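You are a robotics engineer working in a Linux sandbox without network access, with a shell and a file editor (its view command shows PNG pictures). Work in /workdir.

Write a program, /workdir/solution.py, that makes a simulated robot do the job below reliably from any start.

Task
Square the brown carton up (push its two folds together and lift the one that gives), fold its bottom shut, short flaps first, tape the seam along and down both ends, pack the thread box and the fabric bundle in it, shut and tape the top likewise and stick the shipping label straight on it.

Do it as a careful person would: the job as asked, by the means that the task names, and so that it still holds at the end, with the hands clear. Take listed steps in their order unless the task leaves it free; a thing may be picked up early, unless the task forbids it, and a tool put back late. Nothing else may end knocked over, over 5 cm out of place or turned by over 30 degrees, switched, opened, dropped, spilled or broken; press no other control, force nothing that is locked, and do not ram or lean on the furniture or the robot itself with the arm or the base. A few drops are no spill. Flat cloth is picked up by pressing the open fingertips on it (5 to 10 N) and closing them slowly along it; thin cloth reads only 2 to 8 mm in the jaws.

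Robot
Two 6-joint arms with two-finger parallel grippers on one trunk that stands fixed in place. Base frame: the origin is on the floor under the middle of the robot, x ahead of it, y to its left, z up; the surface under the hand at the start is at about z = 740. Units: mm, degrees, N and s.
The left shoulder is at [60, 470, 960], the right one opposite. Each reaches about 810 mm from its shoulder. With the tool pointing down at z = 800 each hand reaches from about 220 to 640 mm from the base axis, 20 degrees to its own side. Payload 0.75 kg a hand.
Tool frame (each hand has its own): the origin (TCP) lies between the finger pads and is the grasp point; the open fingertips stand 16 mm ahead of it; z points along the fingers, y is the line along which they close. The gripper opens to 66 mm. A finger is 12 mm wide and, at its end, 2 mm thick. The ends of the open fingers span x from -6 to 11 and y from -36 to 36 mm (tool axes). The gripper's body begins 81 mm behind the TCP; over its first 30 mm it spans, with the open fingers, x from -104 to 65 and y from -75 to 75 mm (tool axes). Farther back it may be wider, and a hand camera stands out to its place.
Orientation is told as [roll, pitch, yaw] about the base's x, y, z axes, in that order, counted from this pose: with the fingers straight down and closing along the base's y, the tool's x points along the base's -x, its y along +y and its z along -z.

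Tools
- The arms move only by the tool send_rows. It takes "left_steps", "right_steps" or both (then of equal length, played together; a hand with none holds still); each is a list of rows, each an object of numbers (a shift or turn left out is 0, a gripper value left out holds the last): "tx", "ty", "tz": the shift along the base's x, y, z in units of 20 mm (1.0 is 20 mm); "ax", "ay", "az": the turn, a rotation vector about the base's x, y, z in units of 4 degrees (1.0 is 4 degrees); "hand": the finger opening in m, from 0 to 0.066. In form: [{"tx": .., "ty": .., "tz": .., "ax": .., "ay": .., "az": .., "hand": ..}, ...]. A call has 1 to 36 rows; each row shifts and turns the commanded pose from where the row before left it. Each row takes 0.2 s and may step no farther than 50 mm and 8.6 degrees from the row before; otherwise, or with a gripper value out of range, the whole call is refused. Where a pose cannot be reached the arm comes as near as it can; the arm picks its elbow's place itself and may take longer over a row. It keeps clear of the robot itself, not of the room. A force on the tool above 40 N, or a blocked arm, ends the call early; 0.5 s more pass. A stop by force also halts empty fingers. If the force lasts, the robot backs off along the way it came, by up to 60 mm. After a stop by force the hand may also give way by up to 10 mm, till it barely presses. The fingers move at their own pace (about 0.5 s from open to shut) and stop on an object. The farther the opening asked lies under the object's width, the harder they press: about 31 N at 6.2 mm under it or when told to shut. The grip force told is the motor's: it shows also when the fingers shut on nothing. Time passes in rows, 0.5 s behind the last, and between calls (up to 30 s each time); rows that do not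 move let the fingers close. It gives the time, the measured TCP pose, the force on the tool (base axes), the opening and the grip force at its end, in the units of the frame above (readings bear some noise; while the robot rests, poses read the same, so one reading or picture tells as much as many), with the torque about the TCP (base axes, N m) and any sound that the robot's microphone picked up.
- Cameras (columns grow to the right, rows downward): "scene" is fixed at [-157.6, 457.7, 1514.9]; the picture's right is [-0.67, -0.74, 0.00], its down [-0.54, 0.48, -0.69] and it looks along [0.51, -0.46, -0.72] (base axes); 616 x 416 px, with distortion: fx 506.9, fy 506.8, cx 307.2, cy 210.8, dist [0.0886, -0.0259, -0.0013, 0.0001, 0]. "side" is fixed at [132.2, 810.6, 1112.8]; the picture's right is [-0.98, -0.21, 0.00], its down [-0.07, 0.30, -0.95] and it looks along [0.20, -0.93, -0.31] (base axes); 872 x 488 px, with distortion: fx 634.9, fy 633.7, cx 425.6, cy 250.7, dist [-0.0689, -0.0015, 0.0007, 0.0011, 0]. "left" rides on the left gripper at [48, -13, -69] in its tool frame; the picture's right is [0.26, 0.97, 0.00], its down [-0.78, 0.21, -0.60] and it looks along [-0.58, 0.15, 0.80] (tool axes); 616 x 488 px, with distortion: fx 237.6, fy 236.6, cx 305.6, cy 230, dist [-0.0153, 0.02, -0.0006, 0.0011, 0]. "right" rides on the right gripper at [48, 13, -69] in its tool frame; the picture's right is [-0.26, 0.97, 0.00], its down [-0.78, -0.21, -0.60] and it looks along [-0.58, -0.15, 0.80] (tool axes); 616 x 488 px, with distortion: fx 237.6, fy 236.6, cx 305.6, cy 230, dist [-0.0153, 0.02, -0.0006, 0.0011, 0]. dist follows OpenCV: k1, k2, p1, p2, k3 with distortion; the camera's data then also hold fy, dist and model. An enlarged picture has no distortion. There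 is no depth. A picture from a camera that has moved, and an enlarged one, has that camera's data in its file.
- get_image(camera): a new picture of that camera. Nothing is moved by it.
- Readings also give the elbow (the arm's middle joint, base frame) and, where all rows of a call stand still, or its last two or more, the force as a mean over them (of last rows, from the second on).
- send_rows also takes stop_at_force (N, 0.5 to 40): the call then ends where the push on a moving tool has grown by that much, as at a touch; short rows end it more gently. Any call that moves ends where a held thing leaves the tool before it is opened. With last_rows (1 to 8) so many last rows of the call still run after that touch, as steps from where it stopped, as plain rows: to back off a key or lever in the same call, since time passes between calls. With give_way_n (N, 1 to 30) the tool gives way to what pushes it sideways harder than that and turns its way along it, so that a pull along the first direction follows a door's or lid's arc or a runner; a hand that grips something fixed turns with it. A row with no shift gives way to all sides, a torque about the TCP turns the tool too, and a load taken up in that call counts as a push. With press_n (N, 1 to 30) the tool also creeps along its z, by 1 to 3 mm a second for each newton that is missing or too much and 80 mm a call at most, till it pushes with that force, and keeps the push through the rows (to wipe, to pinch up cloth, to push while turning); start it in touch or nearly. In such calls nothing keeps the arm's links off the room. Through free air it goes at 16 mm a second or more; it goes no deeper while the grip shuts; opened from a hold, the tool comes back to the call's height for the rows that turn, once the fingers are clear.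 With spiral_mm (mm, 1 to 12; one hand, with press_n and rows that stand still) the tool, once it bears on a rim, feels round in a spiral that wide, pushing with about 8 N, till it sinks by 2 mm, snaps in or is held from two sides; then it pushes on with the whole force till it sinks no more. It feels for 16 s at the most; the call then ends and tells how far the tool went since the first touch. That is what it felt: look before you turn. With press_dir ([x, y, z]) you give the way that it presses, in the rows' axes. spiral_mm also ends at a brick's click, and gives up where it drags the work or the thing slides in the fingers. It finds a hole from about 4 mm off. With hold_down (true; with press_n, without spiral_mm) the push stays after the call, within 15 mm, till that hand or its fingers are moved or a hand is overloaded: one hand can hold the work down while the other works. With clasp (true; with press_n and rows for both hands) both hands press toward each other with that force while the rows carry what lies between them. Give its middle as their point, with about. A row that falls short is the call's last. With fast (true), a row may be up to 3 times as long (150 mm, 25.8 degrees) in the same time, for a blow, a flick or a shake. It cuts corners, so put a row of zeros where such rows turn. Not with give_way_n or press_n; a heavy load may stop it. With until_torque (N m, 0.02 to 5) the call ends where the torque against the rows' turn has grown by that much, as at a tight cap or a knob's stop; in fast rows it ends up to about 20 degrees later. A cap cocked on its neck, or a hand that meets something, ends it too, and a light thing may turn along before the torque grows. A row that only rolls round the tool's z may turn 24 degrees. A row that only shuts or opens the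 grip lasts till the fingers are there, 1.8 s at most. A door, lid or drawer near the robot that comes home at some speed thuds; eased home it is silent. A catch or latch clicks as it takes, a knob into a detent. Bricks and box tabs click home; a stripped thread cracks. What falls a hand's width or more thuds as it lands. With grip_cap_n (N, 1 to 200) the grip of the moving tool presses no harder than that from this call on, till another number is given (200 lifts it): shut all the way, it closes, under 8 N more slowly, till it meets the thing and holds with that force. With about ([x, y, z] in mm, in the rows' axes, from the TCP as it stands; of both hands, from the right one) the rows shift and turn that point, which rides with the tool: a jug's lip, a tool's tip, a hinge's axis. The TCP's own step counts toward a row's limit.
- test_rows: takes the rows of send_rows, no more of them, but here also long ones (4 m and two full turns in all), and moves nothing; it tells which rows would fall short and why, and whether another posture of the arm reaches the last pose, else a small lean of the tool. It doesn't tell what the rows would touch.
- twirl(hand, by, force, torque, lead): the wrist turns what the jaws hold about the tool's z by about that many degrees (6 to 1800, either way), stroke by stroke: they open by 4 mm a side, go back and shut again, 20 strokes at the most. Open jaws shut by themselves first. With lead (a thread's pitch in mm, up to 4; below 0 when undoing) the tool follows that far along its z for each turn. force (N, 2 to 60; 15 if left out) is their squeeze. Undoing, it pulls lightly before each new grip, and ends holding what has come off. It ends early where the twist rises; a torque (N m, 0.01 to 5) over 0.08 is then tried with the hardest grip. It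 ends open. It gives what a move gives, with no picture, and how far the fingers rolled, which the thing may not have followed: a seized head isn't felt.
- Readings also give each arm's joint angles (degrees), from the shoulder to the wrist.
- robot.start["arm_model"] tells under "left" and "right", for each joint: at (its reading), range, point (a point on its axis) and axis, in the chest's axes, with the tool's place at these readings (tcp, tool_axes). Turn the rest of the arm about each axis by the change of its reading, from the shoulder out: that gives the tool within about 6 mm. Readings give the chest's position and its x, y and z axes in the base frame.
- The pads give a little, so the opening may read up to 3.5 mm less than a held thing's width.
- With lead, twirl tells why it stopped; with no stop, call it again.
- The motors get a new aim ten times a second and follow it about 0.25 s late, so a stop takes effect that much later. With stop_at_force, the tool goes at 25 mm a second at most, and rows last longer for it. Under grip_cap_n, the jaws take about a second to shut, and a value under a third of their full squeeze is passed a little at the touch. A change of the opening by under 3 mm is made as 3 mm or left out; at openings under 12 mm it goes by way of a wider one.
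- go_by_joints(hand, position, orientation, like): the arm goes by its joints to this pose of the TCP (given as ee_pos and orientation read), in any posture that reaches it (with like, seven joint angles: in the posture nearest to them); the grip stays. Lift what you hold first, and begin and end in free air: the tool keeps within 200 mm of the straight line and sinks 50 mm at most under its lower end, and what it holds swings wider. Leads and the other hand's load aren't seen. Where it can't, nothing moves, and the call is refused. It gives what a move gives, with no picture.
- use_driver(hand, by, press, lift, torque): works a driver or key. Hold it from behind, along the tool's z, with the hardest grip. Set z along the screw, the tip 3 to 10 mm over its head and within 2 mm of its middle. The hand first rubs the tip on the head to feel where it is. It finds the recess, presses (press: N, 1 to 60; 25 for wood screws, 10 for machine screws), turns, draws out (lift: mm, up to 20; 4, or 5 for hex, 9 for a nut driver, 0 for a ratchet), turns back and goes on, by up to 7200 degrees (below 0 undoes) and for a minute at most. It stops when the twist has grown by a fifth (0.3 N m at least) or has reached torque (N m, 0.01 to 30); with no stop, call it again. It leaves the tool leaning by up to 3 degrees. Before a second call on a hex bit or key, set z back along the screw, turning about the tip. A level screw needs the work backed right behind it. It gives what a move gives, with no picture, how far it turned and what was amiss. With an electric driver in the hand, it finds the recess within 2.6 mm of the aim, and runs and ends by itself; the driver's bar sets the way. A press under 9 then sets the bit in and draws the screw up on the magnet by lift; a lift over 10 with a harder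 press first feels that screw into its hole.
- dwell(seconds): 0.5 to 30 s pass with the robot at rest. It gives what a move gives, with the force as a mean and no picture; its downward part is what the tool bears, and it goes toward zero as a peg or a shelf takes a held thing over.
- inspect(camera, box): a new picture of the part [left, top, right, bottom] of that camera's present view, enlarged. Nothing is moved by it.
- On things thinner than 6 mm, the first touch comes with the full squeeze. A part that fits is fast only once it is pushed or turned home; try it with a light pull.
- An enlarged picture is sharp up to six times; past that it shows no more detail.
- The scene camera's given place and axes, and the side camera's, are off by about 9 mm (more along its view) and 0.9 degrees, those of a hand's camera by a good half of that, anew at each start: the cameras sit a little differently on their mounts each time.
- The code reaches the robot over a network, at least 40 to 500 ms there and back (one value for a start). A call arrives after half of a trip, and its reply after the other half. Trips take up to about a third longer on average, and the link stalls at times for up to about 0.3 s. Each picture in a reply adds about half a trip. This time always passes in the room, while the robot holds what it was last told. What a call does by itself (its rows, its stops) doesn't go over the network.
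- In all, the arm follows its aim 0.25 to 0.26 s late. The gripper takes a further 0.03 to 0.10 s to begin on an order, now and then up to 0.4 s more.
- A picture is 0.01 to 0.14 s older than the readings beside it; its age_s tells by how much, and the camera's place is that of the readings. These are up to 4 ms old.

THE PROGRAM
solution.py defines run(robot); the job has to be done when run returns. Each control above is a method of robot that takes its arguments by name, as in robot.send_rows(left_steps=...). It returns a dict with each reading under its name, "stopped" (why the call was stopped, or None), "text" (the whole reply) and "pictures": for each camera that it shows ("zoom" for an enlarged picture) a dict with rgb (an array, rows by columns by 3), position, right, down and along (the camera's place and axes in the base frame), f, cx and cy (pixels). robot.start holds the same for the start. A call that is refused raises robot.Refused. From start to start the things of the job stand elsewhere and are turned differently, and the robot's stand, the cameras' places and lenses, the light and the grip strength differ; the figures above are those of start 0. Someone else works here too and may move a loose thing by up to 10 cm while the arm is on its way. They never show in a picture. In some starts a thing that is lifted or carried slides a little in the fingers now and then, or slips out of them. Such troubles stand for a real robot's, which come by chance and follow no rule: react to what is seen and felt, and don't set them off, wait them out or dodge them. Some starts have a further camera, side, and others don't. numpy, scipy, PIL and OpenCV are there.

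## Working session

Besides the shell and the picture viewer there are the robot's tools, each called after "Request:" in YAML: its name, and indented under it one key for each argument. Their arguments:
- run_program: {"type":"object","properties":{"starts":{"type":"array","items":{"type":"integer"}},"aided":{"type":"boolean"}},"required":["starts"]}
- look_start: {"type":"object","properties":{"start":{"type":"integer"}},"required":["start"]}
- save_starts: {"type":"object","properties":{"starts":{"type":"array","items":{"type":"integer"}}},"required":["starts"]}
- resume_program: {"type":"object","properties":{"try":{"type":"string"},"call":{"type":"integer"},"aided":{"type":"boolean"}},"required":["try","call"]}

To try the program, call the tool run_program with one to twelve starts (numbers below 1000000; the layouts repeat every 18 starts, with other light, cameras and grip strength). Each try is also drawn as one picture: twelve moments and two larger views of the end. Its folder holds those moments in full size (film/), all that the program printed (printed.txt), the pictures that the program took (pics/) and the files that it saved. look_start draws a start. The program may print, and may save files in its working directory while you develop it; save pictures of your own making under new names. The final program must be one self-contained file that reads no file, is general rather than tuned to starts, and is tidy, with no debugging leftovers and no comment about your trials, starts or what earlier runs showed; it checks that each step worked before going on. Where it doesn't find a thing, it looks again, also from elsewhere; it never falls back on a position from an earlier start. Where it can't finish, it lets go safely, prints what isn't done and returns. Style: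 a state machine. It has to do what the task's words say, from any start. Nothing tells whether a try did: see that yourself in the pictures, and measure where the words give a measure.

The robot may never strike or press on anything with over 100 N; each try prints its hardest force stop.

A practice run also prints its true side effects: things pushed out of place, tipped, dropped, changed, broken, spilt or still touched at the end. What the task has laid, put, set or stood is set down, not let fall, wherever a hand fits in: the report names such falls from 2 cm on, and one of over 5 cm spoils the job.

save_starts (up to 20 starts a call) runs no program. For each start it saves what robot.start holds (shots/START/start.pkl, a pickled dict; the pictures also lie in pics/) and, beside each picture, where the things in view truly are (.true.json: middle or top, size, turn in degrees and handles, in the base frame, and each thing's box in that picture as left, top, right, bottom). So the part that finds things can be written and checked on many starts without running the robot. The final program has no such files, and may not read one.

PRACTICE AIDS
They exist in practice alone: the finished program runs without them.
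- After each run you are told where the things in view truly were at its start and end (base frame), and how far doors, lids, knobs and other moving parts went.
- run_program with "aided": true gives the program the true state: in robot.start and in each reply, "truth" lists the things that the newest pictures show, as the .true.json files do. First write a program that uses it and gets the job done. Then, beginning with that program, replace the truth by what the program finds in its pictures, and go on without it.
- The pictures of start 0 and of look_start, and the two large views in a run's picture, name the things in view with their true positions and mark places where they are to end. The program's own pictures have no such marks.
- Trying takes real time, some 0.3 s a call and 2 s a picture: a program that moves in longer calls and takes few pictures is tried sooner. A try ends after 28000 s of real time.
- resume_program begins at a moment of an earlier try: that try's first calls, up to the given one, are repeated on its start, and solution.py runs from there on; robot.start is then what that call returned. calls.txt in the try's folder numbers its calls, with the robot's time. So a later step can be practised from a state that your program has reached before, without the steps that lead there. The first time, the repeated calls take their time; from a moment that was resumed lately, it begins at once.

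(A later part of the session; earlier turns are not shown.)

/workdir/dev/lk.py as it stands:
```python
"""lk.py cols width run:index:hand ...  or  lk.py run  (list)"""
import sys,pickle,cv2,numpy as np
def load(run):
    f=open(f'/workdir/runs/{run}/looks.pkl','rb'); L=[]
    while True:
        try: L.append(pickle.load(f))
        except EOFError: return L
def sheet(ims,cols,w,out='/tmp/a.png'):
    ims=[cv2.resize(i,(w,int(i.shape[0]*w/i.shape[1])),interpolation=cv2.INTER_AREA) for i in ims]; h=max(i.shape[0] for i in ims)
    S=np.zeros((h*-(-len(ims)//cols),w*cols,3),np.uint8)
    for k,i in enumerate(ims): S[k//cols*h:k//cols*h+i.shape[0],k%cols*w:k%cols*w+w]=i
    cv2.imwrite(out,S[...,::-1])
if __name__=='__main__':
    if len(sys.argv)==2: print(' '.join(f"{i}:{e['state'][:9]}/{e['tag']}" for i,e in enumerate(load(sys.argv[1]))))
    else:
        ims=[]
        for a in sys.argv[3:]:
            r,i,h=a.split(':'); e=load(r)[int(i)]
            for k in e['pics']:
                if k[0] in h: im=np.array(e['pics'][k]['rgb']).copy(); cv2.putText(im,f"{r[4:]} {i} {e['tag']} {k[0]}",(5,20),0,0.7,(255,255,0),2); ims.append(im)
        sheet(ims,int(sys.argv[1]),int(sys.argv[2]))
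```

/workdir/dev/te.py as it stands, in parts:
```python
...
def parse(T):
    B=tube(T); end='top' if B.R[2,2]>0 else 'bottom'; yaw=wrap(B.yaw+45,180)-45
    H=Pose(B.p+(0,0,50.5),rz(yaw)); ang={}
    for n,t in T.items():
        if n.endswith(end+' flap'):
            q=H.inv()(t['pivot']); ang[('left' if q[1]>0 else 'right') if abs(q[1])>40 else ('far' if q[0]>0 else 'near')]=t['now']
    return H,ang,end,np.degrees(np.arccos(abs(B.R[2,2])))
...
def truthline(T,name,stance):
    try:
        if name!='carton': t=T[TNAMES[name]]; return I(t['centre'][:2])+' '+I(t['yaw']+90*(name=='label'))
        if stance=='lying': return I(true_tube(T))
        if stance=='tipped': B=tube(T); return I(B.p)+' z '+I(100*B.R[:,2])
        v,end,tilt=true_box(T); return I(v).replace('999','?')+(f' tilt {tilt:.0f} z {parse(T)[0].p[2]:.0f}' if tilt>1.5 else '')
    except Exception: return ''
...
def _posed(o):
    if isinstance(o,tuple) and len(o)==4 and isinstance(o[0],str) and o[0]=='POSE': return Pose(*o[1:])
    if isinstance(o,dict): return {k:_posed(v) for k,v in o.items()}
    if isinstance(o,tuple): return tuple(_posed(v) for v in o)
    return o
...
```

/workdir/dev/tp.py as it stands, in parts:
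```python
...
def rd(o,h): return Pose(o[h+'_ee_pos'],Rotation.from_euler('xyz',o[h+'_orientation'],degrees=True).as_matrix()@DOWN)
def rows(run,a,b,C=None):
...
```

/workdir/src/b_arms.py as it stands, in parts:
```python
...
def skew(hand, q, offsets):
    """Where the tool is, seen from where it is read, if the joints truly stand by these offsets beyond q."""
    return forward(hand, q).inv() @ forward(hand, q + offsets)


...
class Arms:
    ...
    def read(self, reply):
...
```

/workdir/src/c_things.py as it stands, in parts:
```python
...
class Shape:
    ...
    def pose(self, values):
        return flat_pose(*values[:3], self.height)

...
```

View /tmp/a.png

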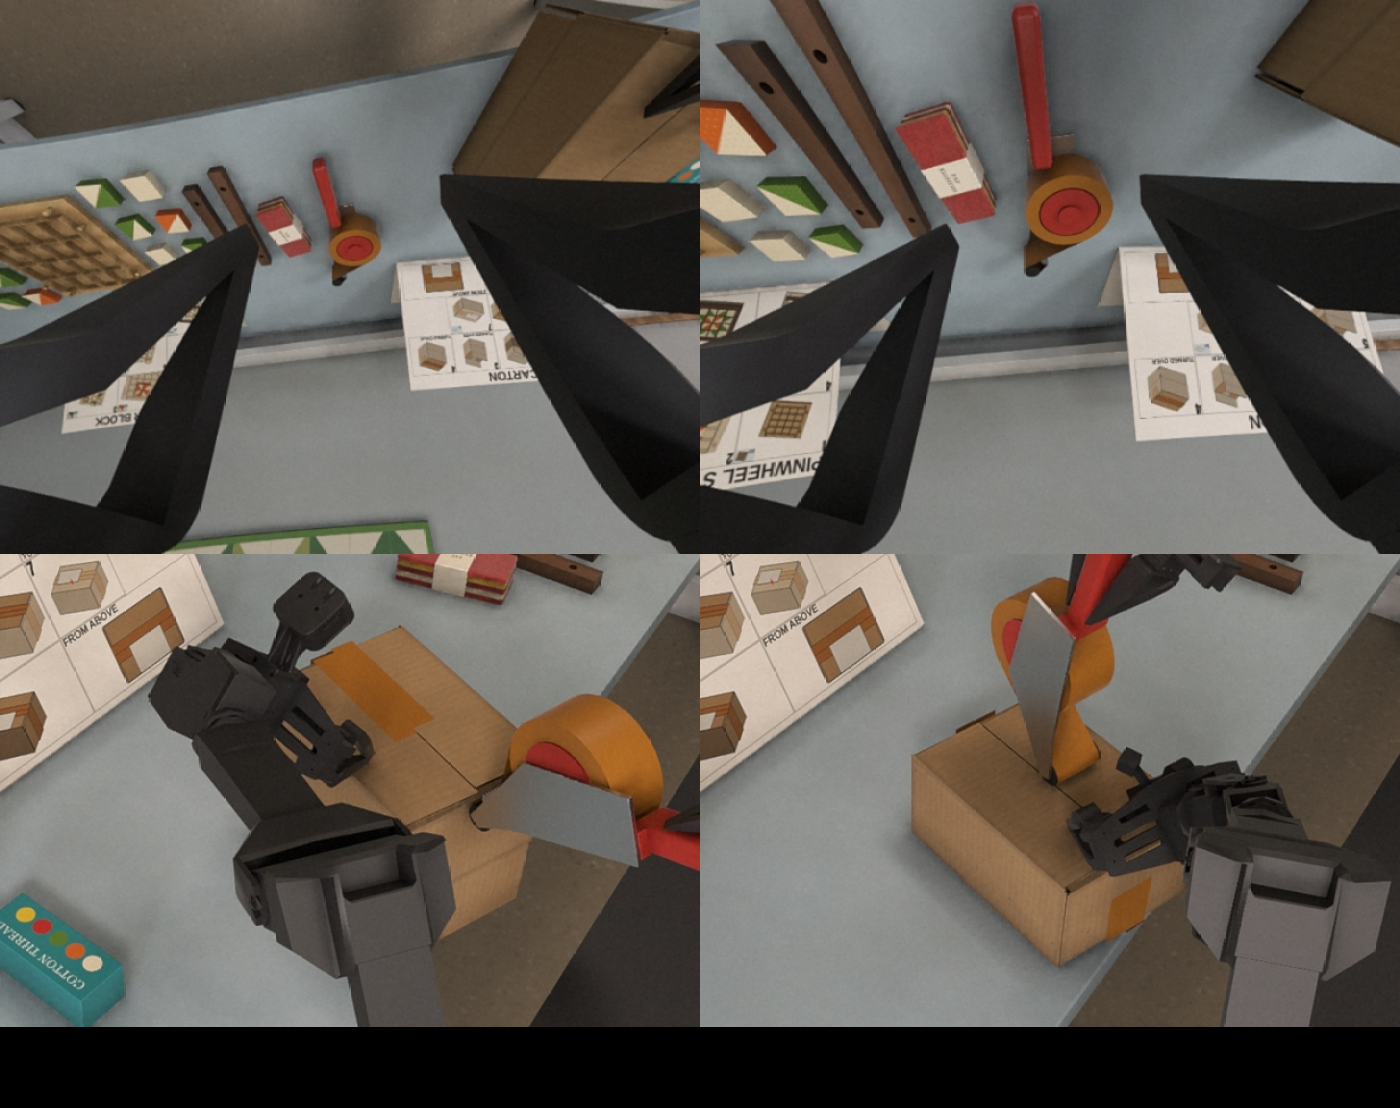

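```bash
cd /workdir; cat > /tmp/dec.py <<'E'
import sys; ARGS=sys.argv[1:]; sys.argv=sys.argv[:1]
exec(open('/workdir/dev/tp.py').read())
def states(run):
    f=open(f'/workdir/runs/{run}/states.pkl','rb'); L=[]
    while True:
        try: L.append(_posed(pickle.load(f)))
        except EOFError: return L
for run in ARGS:
    C=xl.load('/workdir/runs/'+run); S=states(run)
    for s,nx in zip(S,S[1:]):
        if s['state']!='tape_seam': continue
        key,v=s['seen']['carton']; box=STANCES[key].pose(v); hold=nx['job']['gun_hold']; off=s['drives']['right']['offsets']
        line=[]; first=True; lastx=None
        for i,o,r,psi,side,_ in rows(run,s['n']+3,nx['n'],C):
            T={t['name']:t for t in o['truth']}
            try: B=parse(T)[0]
            except Exception: continue
            at=rd(o,'right')@skew('right',np.delete(o['right_joint angles'],2),off)
            G=at@hold.inv(); e=box.inv()(G(ROLLER)); tr=box.inv()(B(r))
            gy=vec(*rz(T['red tape gun']['yaw'])[:,0])
            if first: m=box.inv()@B; line.append(f"box err {I(m.p)} {m.yaw:.0f}:"); first=False
            k=(round(r[0]/45),r[2]>5)
            if k!=lastx: line.append(f"[x{r[0]:.0f} y{r[1]:.0f} est {e[1]:.0f} hand {I(tr-e)}]")
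            lastx=k
        print(run[4:],key[0],' '.join(line))
E
python3 /tmp/dec.py 081_start{3,5,6,9,11,12,14}
```

```text
start3 b box err -2 2 0 0: [x135 y-2 est -3 hand -2 4 -4]
start3 b box err -2 2 0 -0: [x140 y1 est -2 hand -1 4 -3] [x137 y25 est -2 hand 4 10 -5] [x105 y24 est 1 hand 1 10 -5] [x121 y19 est -11 hand 7 11 -5]
start3 b box err -2 2 0 0: [x137 y-2 est -2 hand -1 3 -3] [x137 y20 est -3 hand 1 10 -5] [x106 y21 est -0 hand 0 10 -5] [x119 y18 est -9 hand 5 9 -5] [x30 y-29 est -3 hand 48 -10 12] [x10 y-42 est 2 hand 26 -28 3]
start5 b box err 4 4 0 1: [x136 y1 est -61 hand 3 67 7] [x138 y15 est -67 hand 7 75 4] [x108 y20 est -62 hand 7 75 3] [x120 y9 est -74 hand 11 76 1] [x-21 y-123 est -75 hand -2 -35 14] [x2 y-110 est -66 hand 1 -31 9]
start6 b box err 0 4 0 1: [x131 y-0 est -0 hand -4 5 1] [x134 y9 est -5 hand 1 8 -1] [x100 y10 est -5 hand 0 11 -2] [x9 y-6 est -13 hand 2 6 -1] [x-97 y-17 est -10 hand 16 -2 4] [x-127 y-13 est -4 hand 1 -1 -4]
start6 b box err 1 5 0 1: [x132 y1 est 9 hand -5 -2 2] [x129 y2 est -0 hand -1 8 0] [x97 y0 est -2 hand -3 8 0] [x11 y-3 est -9 hand 7 3 -2] [x-92 y-11 est -6 hand 19 -5 4] [x-132 y-4 est -3 hand 1 2 -5]
start6 t box err 0 6 -2 1: [x131 y-5 est 5 hand -4 -2 2] [x127 y-7 est 2 hand -3 -1 0] [x98 y-9 est -0 hand -2 -2 -1] [x4 y-23 est -10 hand 3 -7 1]
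start6 t box err 0 6 -2 1: [x132 y-10 est -1 hand -3 0 3] [x127 y-9 est 0 hand -2 -1 0] [x94 y-8 est 3 hand -2 -3 0] [x0 y-23 est -11 hand 1 -5 2]
start6 t box err 1 7 -2 1: [x133 y1 est 8 hand -3 1 1] [x127 y-8 est -2 hand -1 3 -1] [x95 y-4 est 2 hand -1 2 -1] [x3 y-18 est -9 hand 0 -2 0]
start6 t box err 2 8 -2 1: [x136 y4 est 10 hand -1 3 2] [x126 y-6 est -5 hand -1 5 1] [x98 y0 est 3 hand 0 3 0] [x6 y-16 est -10 hand 0 0 1]
start9 b box err -5 3 0 -0: [x138 y12 est 5 hand -3 9 -3] [x130 y2 est -5 hand -2 9 -4] [x100 y7 est -2 hand -2 11 -5] [x26 y-6 est -15 hand 9 7 -3] [x-80 y-10 est -12 hand 17 2 2] [x-125 y-3 est -3 hand -1 5 -4]
start9 t box err -5 2 -2 0: [x138 y6 est -0 hand -3 9 -4] [x134 y-3 est -10 hand 1 9 -7] [x103 y2 est -4 hand 0 9 -6] [x21 y-8 est -15 hand 6 9 -6] [x-84 y-12 est -13 hand 18 3 -1] [x-123 y4 est 0 hand 1 5 -7]
start9 t box err -6 3 -2 -0: [x139 y4 est 12 hand -2 -6 2] [x133 y-6 est -0 hand -1 -4 0] [x103 y-6 est -2 hand -2 -1 0] [x18 y-17 est -11 hand 4 -4 0]
start9 t box err -7 5 -2 0: [x142 y-7 est -9 hand 0 9 -5] [x139 y2 est -5 hand 3 13 -5] [x110 y3 est -5 hand 3 13 -5] [x40 y-6 est -18 hand 20 17 -3] [x-79 y-12 est -13 hand 19 6 0] [x-124 y-2 est -3 hand -2 6 -11]
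start9 t box err -9 7 -2 0: [x144 y-4 est -1 hand 0 4 -4] [x138 y-2 est -2 hand 2 7 -5] [x107 y5 est 4 hand 2 7 -5] [x120 y-17 est -16 hand 6 7 -5]
start11 b box err -3 2 0 -1: [x131 y-4 est -11 hand -6 7 2] [x128 y11 est -15 hand -7 14 0] [x99 y11 est -10 hand -6 12 0] [x22 y1 est -20 hand 4 12 2] [x-91 y-14 est -18 hand 10 6 6] [x-128 y-7 est -1 hand -10 1 -2]
start11 t box err -7 3 -2 -1: [x141 y-11 est -5 hand -3 -5 0] [x134 y-4 est 2 hand -1 -6 -1] [x99 y-3 est 2 hand -3 -3 0] [x117 y-24 est -15 hand 4 -8 0] [x120 y-34 est -27 hand 8 -6 0]
start12 b box err -2 3 0 0: [x137 y-2 est -5 hand -2 7 -3] [x129 y3 est -2 hand 1 10 -4] [x102 y3 est -1 hand 2 8 -5] [x21 y-6 est -12 hand 10 2 -3] [x-85 y-7 est -7 hand 21 -1 1] [x-125 y-6 est -3 hand 5 3 -2]
start12 t box err -4 4 -2 1: [x137 y-7 est -6 hand -3 5 -5]
start12 t box err -3 5 -2 1: [x139 y-6 est -4 hand 0 6 -4]
start12 t box err -3 5 -2 1: [x137 y-5 est -3 hand -2 5 -4]
start12 t box err -1 5 -2 0: [x136 y-4 est -3 hand 1 5 -5]
start14 b box err -8 -3 0 -0: [x132 y5 est -1 hand -8 2 -3] [x128 y10 est -3 hand -7 9 -5] [x97 y10 est -2 hand -6 8 -5] [x17 y1 est -12 hand 1 0 -4] [x-85 y-6 est -10 hand 10 -4 1] [x-125 y-5 est -4 hand -7 -1 -6]
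start14 t box err -9 -2 -2 0: [x132 y-5 est 3 hand -10 -9 3] [x129 y-7 est -0 hand -7 -8 1] [x98 y-3 est 3 hand -7 -7 1] [x10 y-16 est -8 hand -5 -10 2]
start14 t box err -11 -2 -2 0: [x136 y-2 est 7 hand -7 -10 2] [x134 y-7 est -2 hand -7 -7 0] [x103 y-8 est -1 hand -5 -9 1] [x10 y-19 est -9 hand -6 -12 1]
start14 t 
```

```bash
cd /workdir; cat > /tmp/mine2.py <<'E'
import sys; sys.argv=sys.argv[:1]
exec(open('/workdir/dev/tp.py').read())
near=[];far=[]
for f in sorted(glob.glob('/workdir/runs/*/calls.pkl')):
    run=f.split('/')[-2]
    if int(run[:3])<67: continue
    try: C=xl.load('/workdir/runs/'+run)
    except Exception as e: continue
    if not any('truth' in c[2] for c in C if isinstance(c[2],dict)): continue
    R=[x for x in rows(run,0,len(C),C) if x[1]['right_grip_width']<30 and x[1]['right_grip_width']>15]
    for k in range(1,len(R)):
        (i0,o0,r0,p0,s0,_),(i,o,r,psi,side,s)=R[k-1],R[k]
        if i0==i-1 and 117<abs(r[0])<126 and 117<abs(r0[0])<126 and abs(r[2]-r0[2])>20 and max(r[2],r0[2])<0 and abs(r[1])<40:
            j=k-1
            while j>0 and 117<abs(R[j-1][2][0])<126 and R[j-1][2][2]<0 and k-j<6: j-=1
            pre=''.join('r' if x[1].get('heard')=='rip' else 'S' if x[1].get('heard') else '.' for x in R[j:k])
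            (near if r[0]<0 else far).append(f"{run} {i} z {I(r0[2]-CARD)} {I(r[2]-CARD)} x {I(r0[0])} y {I(r0[1])} {I(r[1])} psi {p0:.0f} {psi:.0f} side {s0:.0f} {side:.0f} g{o0['right_grip_width']} {pre} -> {o.get('heard')}")
print('\n'.join(near)); print(); print('\n'.join(far))
E
python3 /tmp/mine2.py | sed 's/_start/_/'
```

```text
069_0 45 z -14 -49 x -121 y 3 2 psi -64 -63 side 1 1 g22.1 r. -> rip
080_1 187 z -20 -56 x -121 y -2 -1 psi -62 -62 side 8 8 g22.5 ..r -> rip
080_1 372 z -14 -52 x -122 y 3 3 psi -65 -64 side 3 4 g22.0 .r -> rip
080_2 175 z -17 -53 x -121 y -8 -5 psi -64 -64 side 2 3 g22.0 .r -> rip
080_2 336 z -18 -52 x -121 y -5 -5 psi -64 -64 side 4 4 g22.0 .r -> rip
080_8 193 z -31 -63 x -122 y 9 8 psi -60 -61 side 6 5 g22.9 ...r. -> rip
080_8 390 z -19 -52 x -122 y 16 16 psi -62 -63 side 7 6 g23.1 ...... -> None
080_8 461 z -21 -59 x -123 y 13 10 psi -62 -61 side 8 6 g22.1 ...r -> rip, snap, rip
081_11 189 z -15 -52 x -121 y -7 -6 psi -67 -67 side 5 6 g21.9 .r -> rip
081_12 208 z -23 -59 x -122 y -2 -4 psi -65 -65 side 2 2 g22.4 ..rr -> rip
081_14 187 z -21 -61 x -120 y -2 3 psi -66 -65 side 3 4 g22.2 .r -> rip
081_6 327 z -20 -58 x -121 y 0 4 psi -66 -65 side 2 3 g22.2 .r -> rip
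081_9 187 z -20 -59 x -120 y 2 4 psi -66 -65 side 3 4 g22.2 .r -> rip
081_9 372 z -22 -56 x -123 y 5 8 psi -65 -66 side 3 3 g22.7 .r.r -> rip, snap, rip
081_9 504 z -26 -61 x -122 y 4 4 psi -64 -64 side 3 3 g22.7 ..r -> rip, snap, rip

069_0 22 z -51 -19 x 121 y -3 -4 psi -14 -17 side -1 -1 g22.1 .r -> rip
078_32 221 z -48 -20 x 121 y -6 14 psi -13 -15 side -1 0 g22.4 ...r -> rip
080_1 168 z -51 -22 x 121 y 10 14 psi -13 -14 side 4 4 g22.0 .r -> rip
080_1 351 z -48 -17 x 120 y 4 2 psi -14 -17 side 4 3 g22.0 .r -> rip
080_10 167 z -57 -26 x 121 y 25 27 psi -14 -15 side 3 3 g22.8 ..... -> None
080_2 155 z -50 -18 x 122 y 4 9 psi -15 -17 side 4 5 g22.0 .r -> rip
080_2 240 z -48 -18 x 120 y 12 14 psi -4 -5 side 4 4 g21.8 ..... -> None
080_2 317 z -48 -17 x 121 y 6 4 psi -14 -17 side 4 4 g22.0 .r -> rip
080_4 206 z -57 -24 x 120 y 3 7 psi -13 -14 side 1 1 g22.8 ..... -> rip
080_8 169 z -52 -23 x 120 y 7 13 psi -12 -13 side 2 3 g21.8 r -> rip
080_8 365 z -54 -20 x 121 y 3 5 psi -13 -15 side 2 3 g22.1 r -> rip
080_8 440 z -56 -24 x 122 y 3 4 psi -12 -15 side 2 2 g21.8 r -> snap, rip
081_11 162 z -53 -26 x 121 y -12 1 psi -8 -14 side -2 -2 g22.1 .r -> rip
081_11 357 z -51 -19 x 119 y -12 -10 psi -6 -13 side -2 -2 g21.9 .r -> rip
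081_12 184 z -54 -23 x 121 y -2 -2 psi -8 -15 side 1 1 g22.1 .r -> rip
081_12 386 z -56 -24 x 121 y -4 -4 psi -8 -14 side 1 0 g22.1 .r -> snap, rip
081_12 433 z -56 -23 x 121 y -5 -5 psi -8 -14 side 1 0 g22.1 .r -> snap, rip
081_12 479 z -56 -24 x 120 y -8 2 psi -8 -15 side 0 2 g22.1 .r -> snap, rip
081_12 526 z -54 -22 x 121 y -3 -3 psi -8 -14 side 1 1 g22.1 .S -> snap, rip
081_14 162 z -51 -24 x 122 y 2 3 psi -8 -15 side 1 0 g22.2 .r -> rip
081_14 357 z -44 -12 x 122 y -12 -9 psi -8 -15 side -1 -1 g22.6 .r -> rip
081_14 417 z -47 -16 x 121 y -9 -10 psi -7 -14 side -1 -1 g22.1 .r -> rip, rip
081_3 229 z -57 -26 x 121 y 23 27 psi -8 -14 side 1 2 g22.8 ..... -> None
081_3 281 z -57 -27 x 122 y 5 20 psi -9 -14 side 0 1 g22.8 ..... -> rip
081_3 336 z -61 -30 x 123 y -4 16 psi -9 -13 side -1 1 g22.8 ..... -> rip
081_5 160 z -54 -21 x 121 y -8 11 psi -8 -13 side -1 1 g22.1 .r -> rip
081_5 167 z -4 -26 x 120 y 9 4 psi -18 -18 side 1 -0 g21.8 r -> rip
081_6 233 z -48 -21 x 120 y 4 8 psi -7 -13 side -1 -1 g22.0 .r -> rip
081_6 302 z -46 -19 x 120 y -8 0 psi -8 -15 side -2 -1 g22.0 .r -> rip
081_6 504 z -47 -17 x 119 y -11 -9 psi -8 -15 side -2 -2 g22.2 .r -> rip
081_6 562 z -47 -15 x 120 y -13 -11 psi -8 -15 side -2 -2 g22.5 .r -> rip, rip
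081_6 625 z -49 -18 x 122 y -14 -11 psi -9 -15 side -3 -2 g22.2 .r -> rip
081_6 690 z -49 -19 x 119 y -14 -16 psi -8 -15 side -2 -2 g22.2 .r -> rip
081_9 161 z -53 -22 x 121 y -4 0 psi -8 -15 side 1 1 g22.0 .r -> rip, rip
081_9 348 z -50 -22 x 119 y -6 -5 psi -7 -14 side 0 0 g22.0 .r -> rip
081_9 420 z -46 -15 x 121 y -11 -10 psi -8 -15 side -1 -1 g22.0 r -> rip, rip
081_9 480 z -53 -23 x 120 y -5 -4 psi -7 -13 side 1 1 g22.0 r -> rip
081_9 553 z -54 -22 x 123 y -7 -6 psi -7 -14 side 1 1 g22.0 r -> rip
```

```bash
cd /workdir; python3 dev/lk.py 081_start12 | tr ' ' '\n' | sed -n 38,58p | tr '\n' ' '; for s in 6 9 11 14; do python3 dev/tp.py 081_start$s $(grep -m1 -B14 -A0 "^== leave_seam" runs/081_start$s/log.txt >/dev/null; python3 -c "print({6:'326 335',9:'186 195',11:'188 197',14:'186 195'}[$s])") | sed 's/roller //; s/box //'; done; python3 dev/lk.py 3 500 081_start12:28:lr 081_start12:30:lr 081_start9:25:lr 081_start14:25:lr 081_start9:52:l
```

```text
33:place_car/carton 34:look_at_c/carton 35:pack/thread box 36:pack/thread box 37:pack/trouble 38:look_at_c/carton 39:pack/thread box 40:pack/thread box 41:pack/carton 42:look_at_c/carton 43:pack/missed 44:pack/fabric bundle 45:pack/fabric bundle 46:pack/fabric bundle 081_start6
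  326 -121 0 -20 psi -66 side 2 g22.2 tq1.2 0 0 0 0 rip 
  327 -121 4 -58 psi -65 side 3 g22.5 tq1.1 0 0 0 0 rip 
  328 -134 7 -67 psi -62 side 3 g22.5 tq0.2 0 0 0 0  
  329 -142 6 -79 psi -47 side 3 g22.5 tq0.2 0 0 0 0  
  330 -156 8 -78 psi -29 side 3 g22.5 tq0.3 0 0 0 0  
  332 -156 8 -78 psi -29 side 3 g22.5 tq0.2 0 0 0 0  
  333 -166 -52 27 psi -20 side 3 g22.5 tq0.3 0 0 0 0 snap 
  334 -68 -179 41 psi -6 side 3 g22.0 tq0.3 -1 1 0 0  
081_start9
  186 -120 2 -20 psi -66 side 3 g22.2 tq1.3 0 0 0 0 rip 
  187 -121 4 -59 psi -65 side 4 g22.7 tq1.0 0 0 0 -0 rip 
  188 -135 7 -69 psi -61 side 4 g22.7 tq0.3 0 0 0 -0  
  189 -140 7 -81 psi -48 side 4 g22.7 tq0.2 0 0 0 -0  
  190 -153 5 -78 psi -30 side 3 g22.7 tq0.2 0 0 0 -0  
  192 -153 7 -78 psi -30 side 4 g22.4 tq0.2 0 0 0 -0  
  193 -161 -48 27 psi -22 side 4 g22.4 tq0.3 0 0 0 -0 snap 
  194 -62 -181 42 psi -8 side 3 g22.0 tq0.2 0 0 0 -0  
081_start11
  188 -121 -7 -15 psi -67 side 5 g21.9 tq1.2 0 0 0 -0 rip 
  189 -120 -6 -52 psi -67 side 6 g22.1 tq1.0 0 0 0 -0 rip 
  190 -134 -6 -63 psi -64 side 5 g22.1 tq0.2 0 1 0 -0  
  191 -140 -3 -76 psi -49 side 5 g22.1 tq0.2 0 1 0 -0  
  192 -150 1 -72 psi -32 side 4 g22.1 tq0.2 0 1 0 -0  
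  194 -151 1 -72 psi -31 side 4 g22.1 tq0.2 0 1 0 -0  
  195 -154 -58 32 psi -22 side 4 g22.1 tq0.3 0 1 0 -0 snap 
  196 -47 -180 48 psi -8 side 2 g21.9 tq0.2 0 1 0 -0  
081_start14
  186 -120 -2 -21 psi -66 side 3 g22.2 tq1.2 0 0 0 -0 rip 
  187 -121 3 -61 psi -65 side 4 g22.7 tq1.3 1 0 0 -0 rip 
  188 -137 4 -72 psi -61 side 4 g22.7 tq0.2 1 0 0 -0  
  189 -143 7 -83 psi -47 side 5 g22.7 tq0.2 1 1 0 -0  
  190 -157 8 -78 psi -29 side 4 g22.7 tq0.2 1 1 0 -0  
  192 -157 8 -78 psi -29 side 4 g22.7 tq0.2 1 1 0 -0  
  193 -170 -55 26 psi -20 side 4 g22.6 tq0.3 1 1 0 -0 snap 
  194 -71 -178 45 psi -5 side 4 g22.6 tq0.2 1 1 0 -0  
```

View /tmp/a.png

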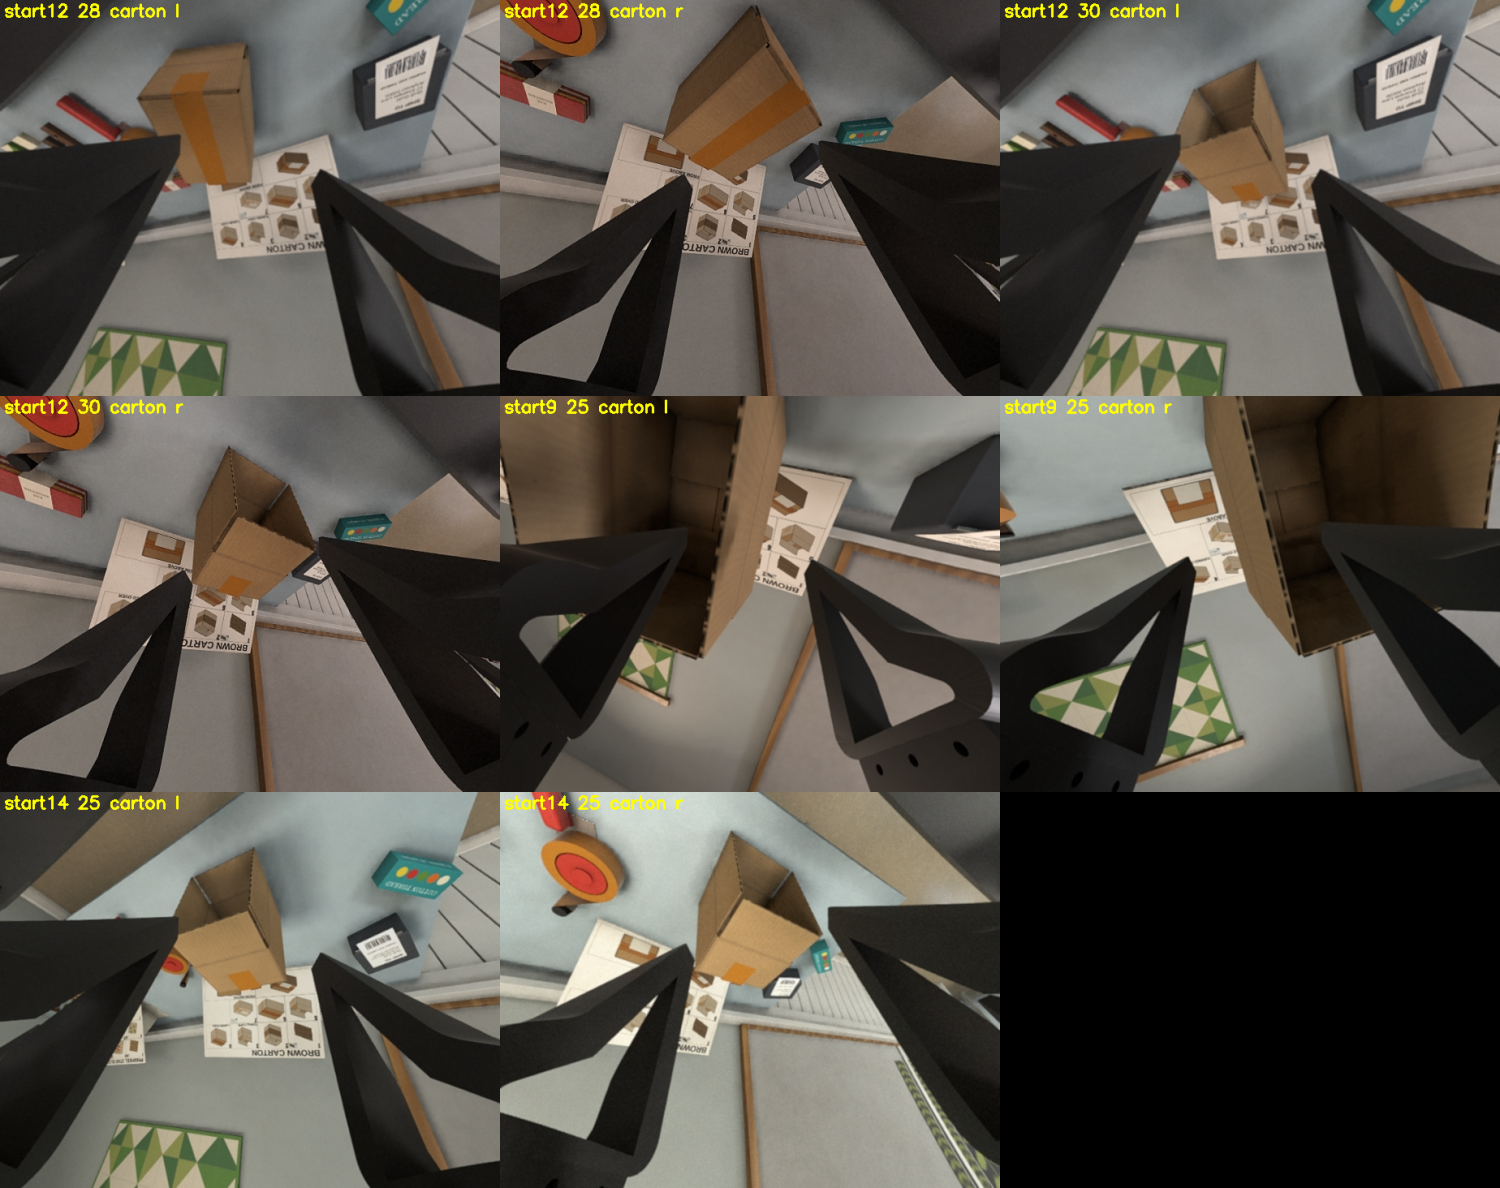

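```bash
cd /workdir; python3 dev/tp.py 080_start1 187 193 080_start1 372 378 080_start2 175 181 080_start8 193 199 069_start0 45 52 053_start0 32 48 055_start0 17 36 | sed 's/roller //; s/box //'
```

```text
080_start1
  187 -120 -1 -56 psi -62 side 8 g22.5 tq1.3 0 0 0 -0 rip 
  188 -130 5 -67 psi -50 side 8 g22.5 tq0.2 0 0 0 -0  
  189 -145 12 -57 psi -19 side 8 g22.5 tq0.4 0 0 0 -0  
  190 -148 14 -47 psi -10 side 8 g22.5 tq0.8 1 1 0 0  
  191 -174 17 -55 psi -4 side 9 g22.5 tq0.4 0 4 0 0  
080_start1
  372 -122 3 -52 psi -64 side 4 g22.5 tq1.2 0 0 0 0 rip 
  373 -132 8 -64 psi -51 side 4 g22.5 tq0.2 0 0 0 0 snap, rip 
  375 -163 -48 31 psi -21 side 4 g22.5 tq0.4 0 0 0 0 snap 
  376 -71 -178 47 psi -7 side 4 g22.2 tq0.2 0 0 0 0  
  377 141 -369 40 psi 5 side -36 g22.0 tq0.4 0 0 0 0  
080_start2
  175 -120 -5 -53 psi -64 side 3 g22.2 tq1.1 0 0 0 0 rip 
  176 -119 -5 -59 psi -64 side 4 g22.2 tq1.1 0 1 0 0  
  177 -132 -1 -69 psi -51 side 4 g22.2 tq0.2 1 1 0 -0  
  178 -146 3 -63 psi -21 side 4 g22.2 tq0.4 1 1 0 -0  
  179 -152 6 -52 psi -11 side 5 g22.4 tq0.7 0 3 0 0  
  180 -175 9 -59 psi -5 side 6 g22.4 tq0.4 1 4 0 0  
080_start8
  193 -121 8 -63 psi -61 side 5 g22.9 tq1.7 0 0 0 -0 rip 
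  194 -125 12 -70 psi -50 side 5 g22.7 tq0.3 0 0 0 -0  
  195 -144 11 -59 psi -20 side 4 g22.7 tq0.6 1 1 0 -0  
  196 -150 12 -47 psi -9 side 6 g22.7 tq0.9 1 4 0 -0  
  197 -172 7 -55 psi -4 side 7 g22.7 tq0.5 1 14 0 -0  
069_start0
  45 -122 2 -49 psi -63 side 1 g22.6 tq1.0 0 0 0 0 rip 
  46 -133 6 -53 psi -23 side 1 g22.8 tq0.3 0 0 0 0 snap, rip, snap 
  47 -153 -55 34 psi -22 side 1 g22.3 tq0.4 0 0 0 0  
  48 -64 -185 46 psi -9 side 0 g21.8 tq0.2 0 0 0 0  
  49 14 -489 38 psi 1 side -37 g21.8 tq0.4 0 0 0 0  
  50 68 -264 -30 psi -16 side 27 g21.6 tq0.5 0 0 0 0  
  51 126 -231 -102 psi -16 side 27 g21.6 tq0.5 0 0 0 0  
053_start0
  32 -85 -2 10 psi -42 side -1 g22.1 tq0.7 0 0 0 -0 rip, rip, rip 
  34 -103 -2 10 psi -49 side -1 g22.1 tq0.3 0 0 0 -0 rip 
  36 -122 -7 -6 psi -48 side -2 g21.8 tq0.5 0 0 0 -0  
  38 -121 -4 -11 psi -51 side -1 g21.8 tq0.5 0 0 0 -0  
  40 -121 -7 -14 psi -50 side -2 g21.8 tq0.8 0 0 0 -0  
  42 -122 -7 -16 psi -49 side -2 g22.1 tq1.0 0 0 0 -0  
  44 -120 -6 -19 psi -48 side -2 g22.6 tq1.2 0 0 0 -0  
  46 -122 -10 -38 psi -47 side -3 g22.8 tq1.0 0 0 0 -0 rip 
055_start0
  17 -83 5 10 psi -43 side 0 g22.3 tq0.6 0 0 0 0 rip, rip, rip 
  18 -122 3 -13 psi -51 side -0 g21.6 tq0.6 0 0 0 0 rip 
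  19 -120 -5 -21 psi -49 side -2 g23.5 tq1.7 0 0 0 0 rip 
  22 -121 -4 -34 psi -49 side -2 g23.5 tq1.3 0 0 0 0  
  25 -121 -4 -48 psi -49 side -2 g23.5 tq1.4 0 0 0 0 rip 
  28 -122 -5 -63 psi -48 side -3 g23.5 tq1.3 0 0 0 0  
  31 -124 -4 -59 psi -35 side -2 g23.5 tq0.7 1 1 0 0 snap 
```

```bash
cd /workdir
cut -c1-150 runs/081_start7/log.txt | awk '/^== snap_open/{n++} n==1||n==2' | head -40; awk '/^== slide_carton/{n++} n==1' runs/081_start11/log.txt | cut -c1-150;  awk '/^== slide_carton/{n++} n==2' runs/081_start5/log.txt | cut -c1-150
```

```text
== snap_open # 22 t 29
   L6 lying 435 29 1 2 f0.84/152 | T 434 29 2 2
  approached#27 | l tip 432 150 766 lead 0 -1 2 F 12 -8 -6 g0 | r tip 442 -240 767 lead -2 0 2 F 12 5 -6 g0
  down#31 | l tip 431 149 744 lead 2 0 0 F -4 5 12 g0 | r tip 441 -240 743 lead -2 0 0 F -3 -3 19 g0
  in#43 | l tip 434 122 745 lead -1 0 0 F -11 13 6 g0 | r tip 438 -244 745 lead 2 4 3 F 2 -2 -1 g0
  snap#44 | l tip 436 123 745 lead -2 -1 -1 F 4 15 -1 g0 | r tip 441 -241 768 lead -2 1 -8 F 5 -18 -7 g0
  35#45 | l tip 436 128 744 lead -3 -6 0 F 5 5 1 g0 | r tip 445 -222 844 lead -5 9 -10 F 0 -16 -2 g0
  70#46 | l tip 436 129 744 lead -3 -7 0 F 7 1 1 g0 | r tip 445 -221 844 lead -5 8 -10 F 0 -14 -3 g0
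== look_at_carton # 48 t 61
   L7 lying 440 17 1 1 f0.98/230 | T 436 18 2 2
== snap_open # 53 t 67
   L8 lying 436 18 1 2 f0.84/172 | T 436 18 2 2
  approached#60 | l tip 432 139 769 lead 1 0 -1 F 6 -4 -5 g0 | r tip 442 -250 771 lead 0 -1 -3 F 6 2 -6 g0
  down#64 | l tip 431 137 744 lead 3 1 0 F -8 9 13 g0 | r tip 439 -251 744 lead 3 0 0 F -8 -5 11 g0
  in#75 | l tip 434 113 745 lead 0 0 1 F -12 13 3 g0 | r tip 440 -253 745 lead 2 1 2 F -4 -3 1 g0
  snap#76 | l tip 436 114 745 lead -2 0 0 F -4 23 -1 g0 | r tip 441 -251 760 lead 1 0 -1 F 0 -24 -7 g0
  35#77 | l tip 437 116 744 lead -2 -2 0 F -1 12 12 g0 | r tip 449 -236 837 lead -7 12 -4 F 0 -20 -3 g0
  70#78 | l tip 437 116 744 lead -3 -2 0 F 8 1 13 g0 | r tip 449 -236 838 lead -7 12 -5 F -2 -20 -2 g0
== look_at_carton # 80 t 99
   L9 lying 443 5 1 1 f0.98/226 | T 438 8 2 2
== place_flat # 84 t 104
   L10 lying 442 7 1 2 f0.94/140 | T 438 8 2 2
  approached#89 | l tip 439 47 777 lead 2 0 2 F 11 -12 -6 g0 | r tip 443 -184 779 lead 1 1 0 F 11 8 -6 g0
  pressed#90 | l tip 441 46 753 lead 0 1 -4 F -6 6 12 g0 | r tip 441 -184 755 lead 3 1 -6 F -6 -6 17 g0
   L11 snap pressed
      T 438 8 2 2
  dragged#93 | l tip 430 60 753 lead 0 2 -4 F 10 -10 -1 g0 | r tip 433 -171 755 lead -3 3 -6 F 12 5 3 g0
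== look_at_carton # 94 t 117
   L12 lying 432 18 0 1 f0.98/228 | T 430 20 1 2
== slide_carton # 387 t 885
   L49 top 348 -11 -20 88 52 52 88 81 f0.76/131 | T 346 -10 -20 92 53 53 88 88
  approached#391 | l tip 383 85 896 lead 0 1 -2 F 12 -10 -2 g66 | r tip 316 -109 893 lead -3 0 1 F -1 -2 3 g66
  slid#393 | l tip 456 38 815 lead -7 -8 0 F -10 24 1 g66 | r tip 386 -117 809 lead 2 3 5 F -17 -19 4 g66
== look_at_carton # 394 t 910
   L50 top 353 -13 -24 88 52 53 83 81 f0.97/195 | T 350 -10 -25 92 53 53 88 88
== slide_carton # 212 t 418
   L27 NOT SEEN AGAIN 298 -12 -19 92 90 90 90 90
  approached#216 | l tip 328 84 967 lead 0 2 -1 F 0 1 3 g66 | r tip 262 -110 966 lead 0 -1 0 F 6 9 0 g66
  slid#218 | l tip 434 30 884 lead -7 -7 1 F -9 23 0 g66 | r tip 362 -126 883 lead 3 4 3 F -17 -20 2 g66
== look_at_carton # 219 t 439
   L28 bottom 302 -5 -25 92 87 88 92 95 f0.91/285 | T 306 -6 -24 92 90 90 90 90
```

```bash
cd /workdir; for s in 3 5 6 7 9 11 12 14; do echo "-- $s"; awk '/^== snap_open/{p=1} /^== (look|square)/{p=0} p' runs/081_start$s/log.txt | grep '^  \(down\|in\|snap\|35\)#' | sed 's/ F [-0-9 ]* g[0-9]*//g; s/#[0-9]*//; s/tip [0-9]* //g; s/lead/ld/g' | tr '\n' ';' | sed 's/  down/\n down/g'; echo; done
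```

```text
-- 3

 down | l 140 743 ld 1 1 0 | r -250 743 ld 2 1 0;  in | l 113 744 ld -1 0 0 | r -252 744 ld 6 3 3;  snap | l 114 744 ld -2 -1 0 | r -250 767 ld 1 1 -8;  35 | l 117 744 ld -3 -4 0 | r -232 845 ld -6 10 -12;
 down | l 131 743 ld 0 -2 0 | r -259 743 ld 1 -1 0;  in | l 106 744 ld 0 0 0 | r -260 745 ld 2 -1 1;  snap | l 107 744 ld -1 -1 0 | r -258 760 ld 1 -2 -2;  35 | l 108 743 ld -2 -2 0 | r -244 836 ld -7 11 -4;
 down | l 142 743 ld 0 -1 0 | r -249 743 ld 0 0 0;  in | l 117 744 ld -1 0 0 | r -250 748 ld 2 1 1;  snap | l 117 743 ld -4 -1 -1 | r -247 760 ld 0 -1 0;  35 | l 118 743 ld -3 -2 0 | r -219 835 ld 1 -3 0;
-- 5

 down | l 141 742 ld 1 -1 0 | r -245 743 ld 0 -5 0;  in | l 116 743 ld -1 0 0 | r -249 746 ld 1 0 1;  snap | l 116 743 ld -1 0 -1 | r -247 757 ld 1 -2 2;  35 | l 117 743 ld -1 -2 0 | r -219 832 ld 1 -4 1;
-- 6

 down | l 141 744 ld -1 -1 0 | r -250 741 ld 2 1 0;  in | l 104 750 ld -2 0 -5 | r -252 744 ld 2 3 1;  snap | l 85 755 ld 4 18 -11 | r -225 761 ld 10 -23 -4;  35 | l 95 755 ld -1 9 -11 | r -214 832 ld 5 -8 -1;
 down | l 139 744 ld 2 2 0 | r -252 741 ld 1 2 0;  in | l 112 744 ld -1 0 1 | r -252 743 ld 0 3 2;  snap | l 112 744 ld -2 0 0 | r -250 753 ld 1 2 3;  35 | l 114 744 ld -3 -2 0 | r -237 830 ld -7 15 0;
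 down | l 127 743 ld 1 1 0 | r -257 742 ld 2 -3 0;  in | l 100 744 ld -4 0 0 | r -265 744 ld 5 4 3;  snap | l 102 743 ld -5 -2 0 | r -259 771 ld -2 -2 -13;  35 | l 102 743 ld -5 -2 0 | r -227 844 ld 3 -7 -11;
-- 7

 down | l 149 744 ld 2 0 0 | r -240 743 ld -2 0 0;  in | l 122 745 ld -1 0 0 | r -244 745 ld 2 4 3;  snap | l 123 745 ld -2 -1 -1 | r -241 768 ld -2 1 -8;  35 | l 128 744 ld -3 -6 0 | r -222 844 ld -5 9 -10;
 down | l 137 744 ld 3 1 0 | r -251 744 ld 3 0 0;  in | l 113 745 ld 0 0 1 | r -253 745 ld 2 1 2;  snap | l 114 745 ld -2 0 0 | r -251 760 ld 1 0 -1;  35 | l 116 744 ld -2 -2 0 | r -236 837 ld -7 12 -4;
 down | l 143 744 ld 2 -3 0 | r -249 744 ld 1 0 0;  in | l 131 744 ld 0 0 1 | r -249 748 ld 2 -1 1;  snap | l 112 747 ld 8 19 -2 | r -221 771 ld 8 -27 -10;  35 | l 121 744 ld 5 10 0 | r -212 840 ld 3 -10 -5;
 down | l 139 744 ld 2 0 0 | r -250 744 ld 0 -1 0;  in | l 116 745 ld 1 0 0 | r -251 747 ld 0 1 1;  snap | l 117 745 ld 0 -1 -1 | r -248 757 ld 0 -2 3;  35 | l 123 745 ld -4 -7 0 | r -231 834 ld -6 8 0;
-- 9

 down | l 146 745 ld -2 2 0 | r -240 744 ld -3 -1 0;  in | l 127 746 ld -2 0 1 | r -242 747 ld -4 1 1;  snap | l 127 746 ld -2 0 0 | r -240 761 ld -1 -1 -1;  35 | l 128 746 ld -2 -1 -1 | r -212 836 ld 2 -2 -1;
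-- 11

 down | l 154 742 ld 1 0 0 | r -233 745 ld -2 -1 0;  in | l 131 742 ld -2 0 0 | r -233 748 ld -3 -2 1;  snap | l 132 742 ld -3 0 0 | r -231 758 ld -1 -3 2;  35 | l 135 742 ld -2 -4 -1 | r -208 832 ld 1 0 3;
-- 12

 down | l 141 743 ld 2 1 0 | r -247 742 ld 1 -1 0;  in | l 117 743 ld -1 0 0 | r -248 746 ld 1 1 1;  snap | l 117 743 ld -1 0 0 | r -247 757 ld 1 -1 1;  35 | l 118 744 ld -1 -1 -1 | r -218 833 ld 0 -2 0;
-- 14

 down | l 139 746 ld -2 1 0 | r -251 744 ld 0 1 0;  in | l 113 746 ld -4 0 1 | r -253 747 ld 0 4 1;  snap | l 115 745 ld -4 -2 1 | r -250 758 ld 1 1 1;  35 | l 116 745 ld -4 -3 0 | r -218 837 ld 2 -4 -3;
```

```bash
cd /workdir; python3 - <<'E'
exec(open('/workdir/dev/tp.py').read())
for run,a,b in(('081_start11',388,396),('081_start5',213,221)):
    C=xl.load('/workdir/runs/'+run)
    for i in range(a,b):
        n,kw,o=C[i]
        if n!='send_rows': continue
        T={t['name']:t for t in o['truth']}
        try: s=truthline(T,'carton','top')
        except: s=''
        print(i,len(kw.get('left_steps',[])),s,'|',I(rd(o,'left')((0,0,16))),I(100*rd(o,'left').R[:,0]),I(o['left_ft_force']),'|',I(rd(o,'right')((0,0,16))),I(100*rd(o,'right').R[:,0]),I(o['right_ft_force']))
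E
ls runs/081_start11/film; python3 - <<'E'
import cv2,sys,glob
sys.path.insert(0,'/workdir/dev')
from lk import sheet
f=sorted(glob.glob('/workdir/runs/081_start5/film/*'))
print(f)
sheet([cv2.imread(x)[...,::-1] for x in f[-6:-2]],2,600)
E
```

```text
388 26 346 -10 -20 92 53 53 88 88 | 380 82 886 -41 -76 51 3 -1 5 | 316 -112 890 31 77 55 1 1 5
391 3 346 -10 -20 92 53 53 88 88 | 378 84 885 -41 -76 51 12 -10 -2 | 314 -110 888 31 77 55 -1 -2 3
392 14 348 -8 -20 92 53 53 88 88 | 377 69 803 -41 -76 50 -6 25 2 | 319 -90 805 30 78 55 -4 -15 -5
393 17 350 -9 -25 92 53 53 88 88 | 449 35 802 -45 -74 50 -10 24 1 | 382 -117 805 33 77 55 -17 -19 4
394 11 350 -10 -25 92 53 53 88 88 | 453 49 862 -44 -74 51 -2 1 -7 | 377 -138 866 35 75 56 -1 1 -8
395 28 350 -10 -25 92 53 53 88 88 | 284 96 1116 -62 71 -34 7 -11 5 | 283 -134 1109 -73 -62 -29 1 1 -6
213 23 298 -12 -19 92 90 90 90 90 | 335 82 976 -24 -75 62 0 -1 4 | 266 -105 972 27 75 60 7 11 1
216 3 298 -12 -19 92 90 90 90 90 | 335 82 976 -24 -75 62 0 1 3 | 266 -105 972 27 75 61 6 9 0
217 14 299 -10 -17 92 90 90 90 90 | 339 69 892 -24 -77 60 -2 26 2 | 274 -89 885 27 76 59 -12 -27 5
218 17 305 -6 -24 92 90 90 90 90 | 443 31 894 -33 -72 60 -9 23 0 | 370 -125 887 31 75 58 -17 -20 2
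219 11 306 -6 -24 92 90 90 90 90 | 444 46 956 -31 -72 62 0 1 -7 | 363 -144 948 34 73 59 0 -1 -9
220 29 306 -6 -24 92 90 90 90 90 | 279 98 1117 -70 65 -30 6 -12 7 | 282 -123 1120 -71 -61 -35 -5 -10 -10
00_0s.png
01_39s.png
02_76s.png
03_118s.png
04_172s.png
05_254s.png
06_316s.png
07_436s.png
08_609s.png
09_754s.png
10_885s.png
11_1020s.png
['/workdir/runs/081_start5/film/00_0s.png', '/workdir/runs/081_start5/film/01_28s.png', '/workdir/runs/081_start5/film/02_53s.png', '/workdir/runs/081_start5/film/03_80s.png', '/workdir/runs/081_start5/film/04_102s.png', '/workdir/runs/081_start5/film/05_131s.png', '/workdir/runs/081_start5/film/06_167s.png', '/workdir/runs/081_start5/film/07_210s.png', '/workdir/runs/081_start5/film/08_262s.png', '/workdir/runs/081_start5/film/09_327s.png', '/workdir/runs/081_start5/film/10_408s.png', '/workdir/runs/081_start5/film/11_507s.png']
```

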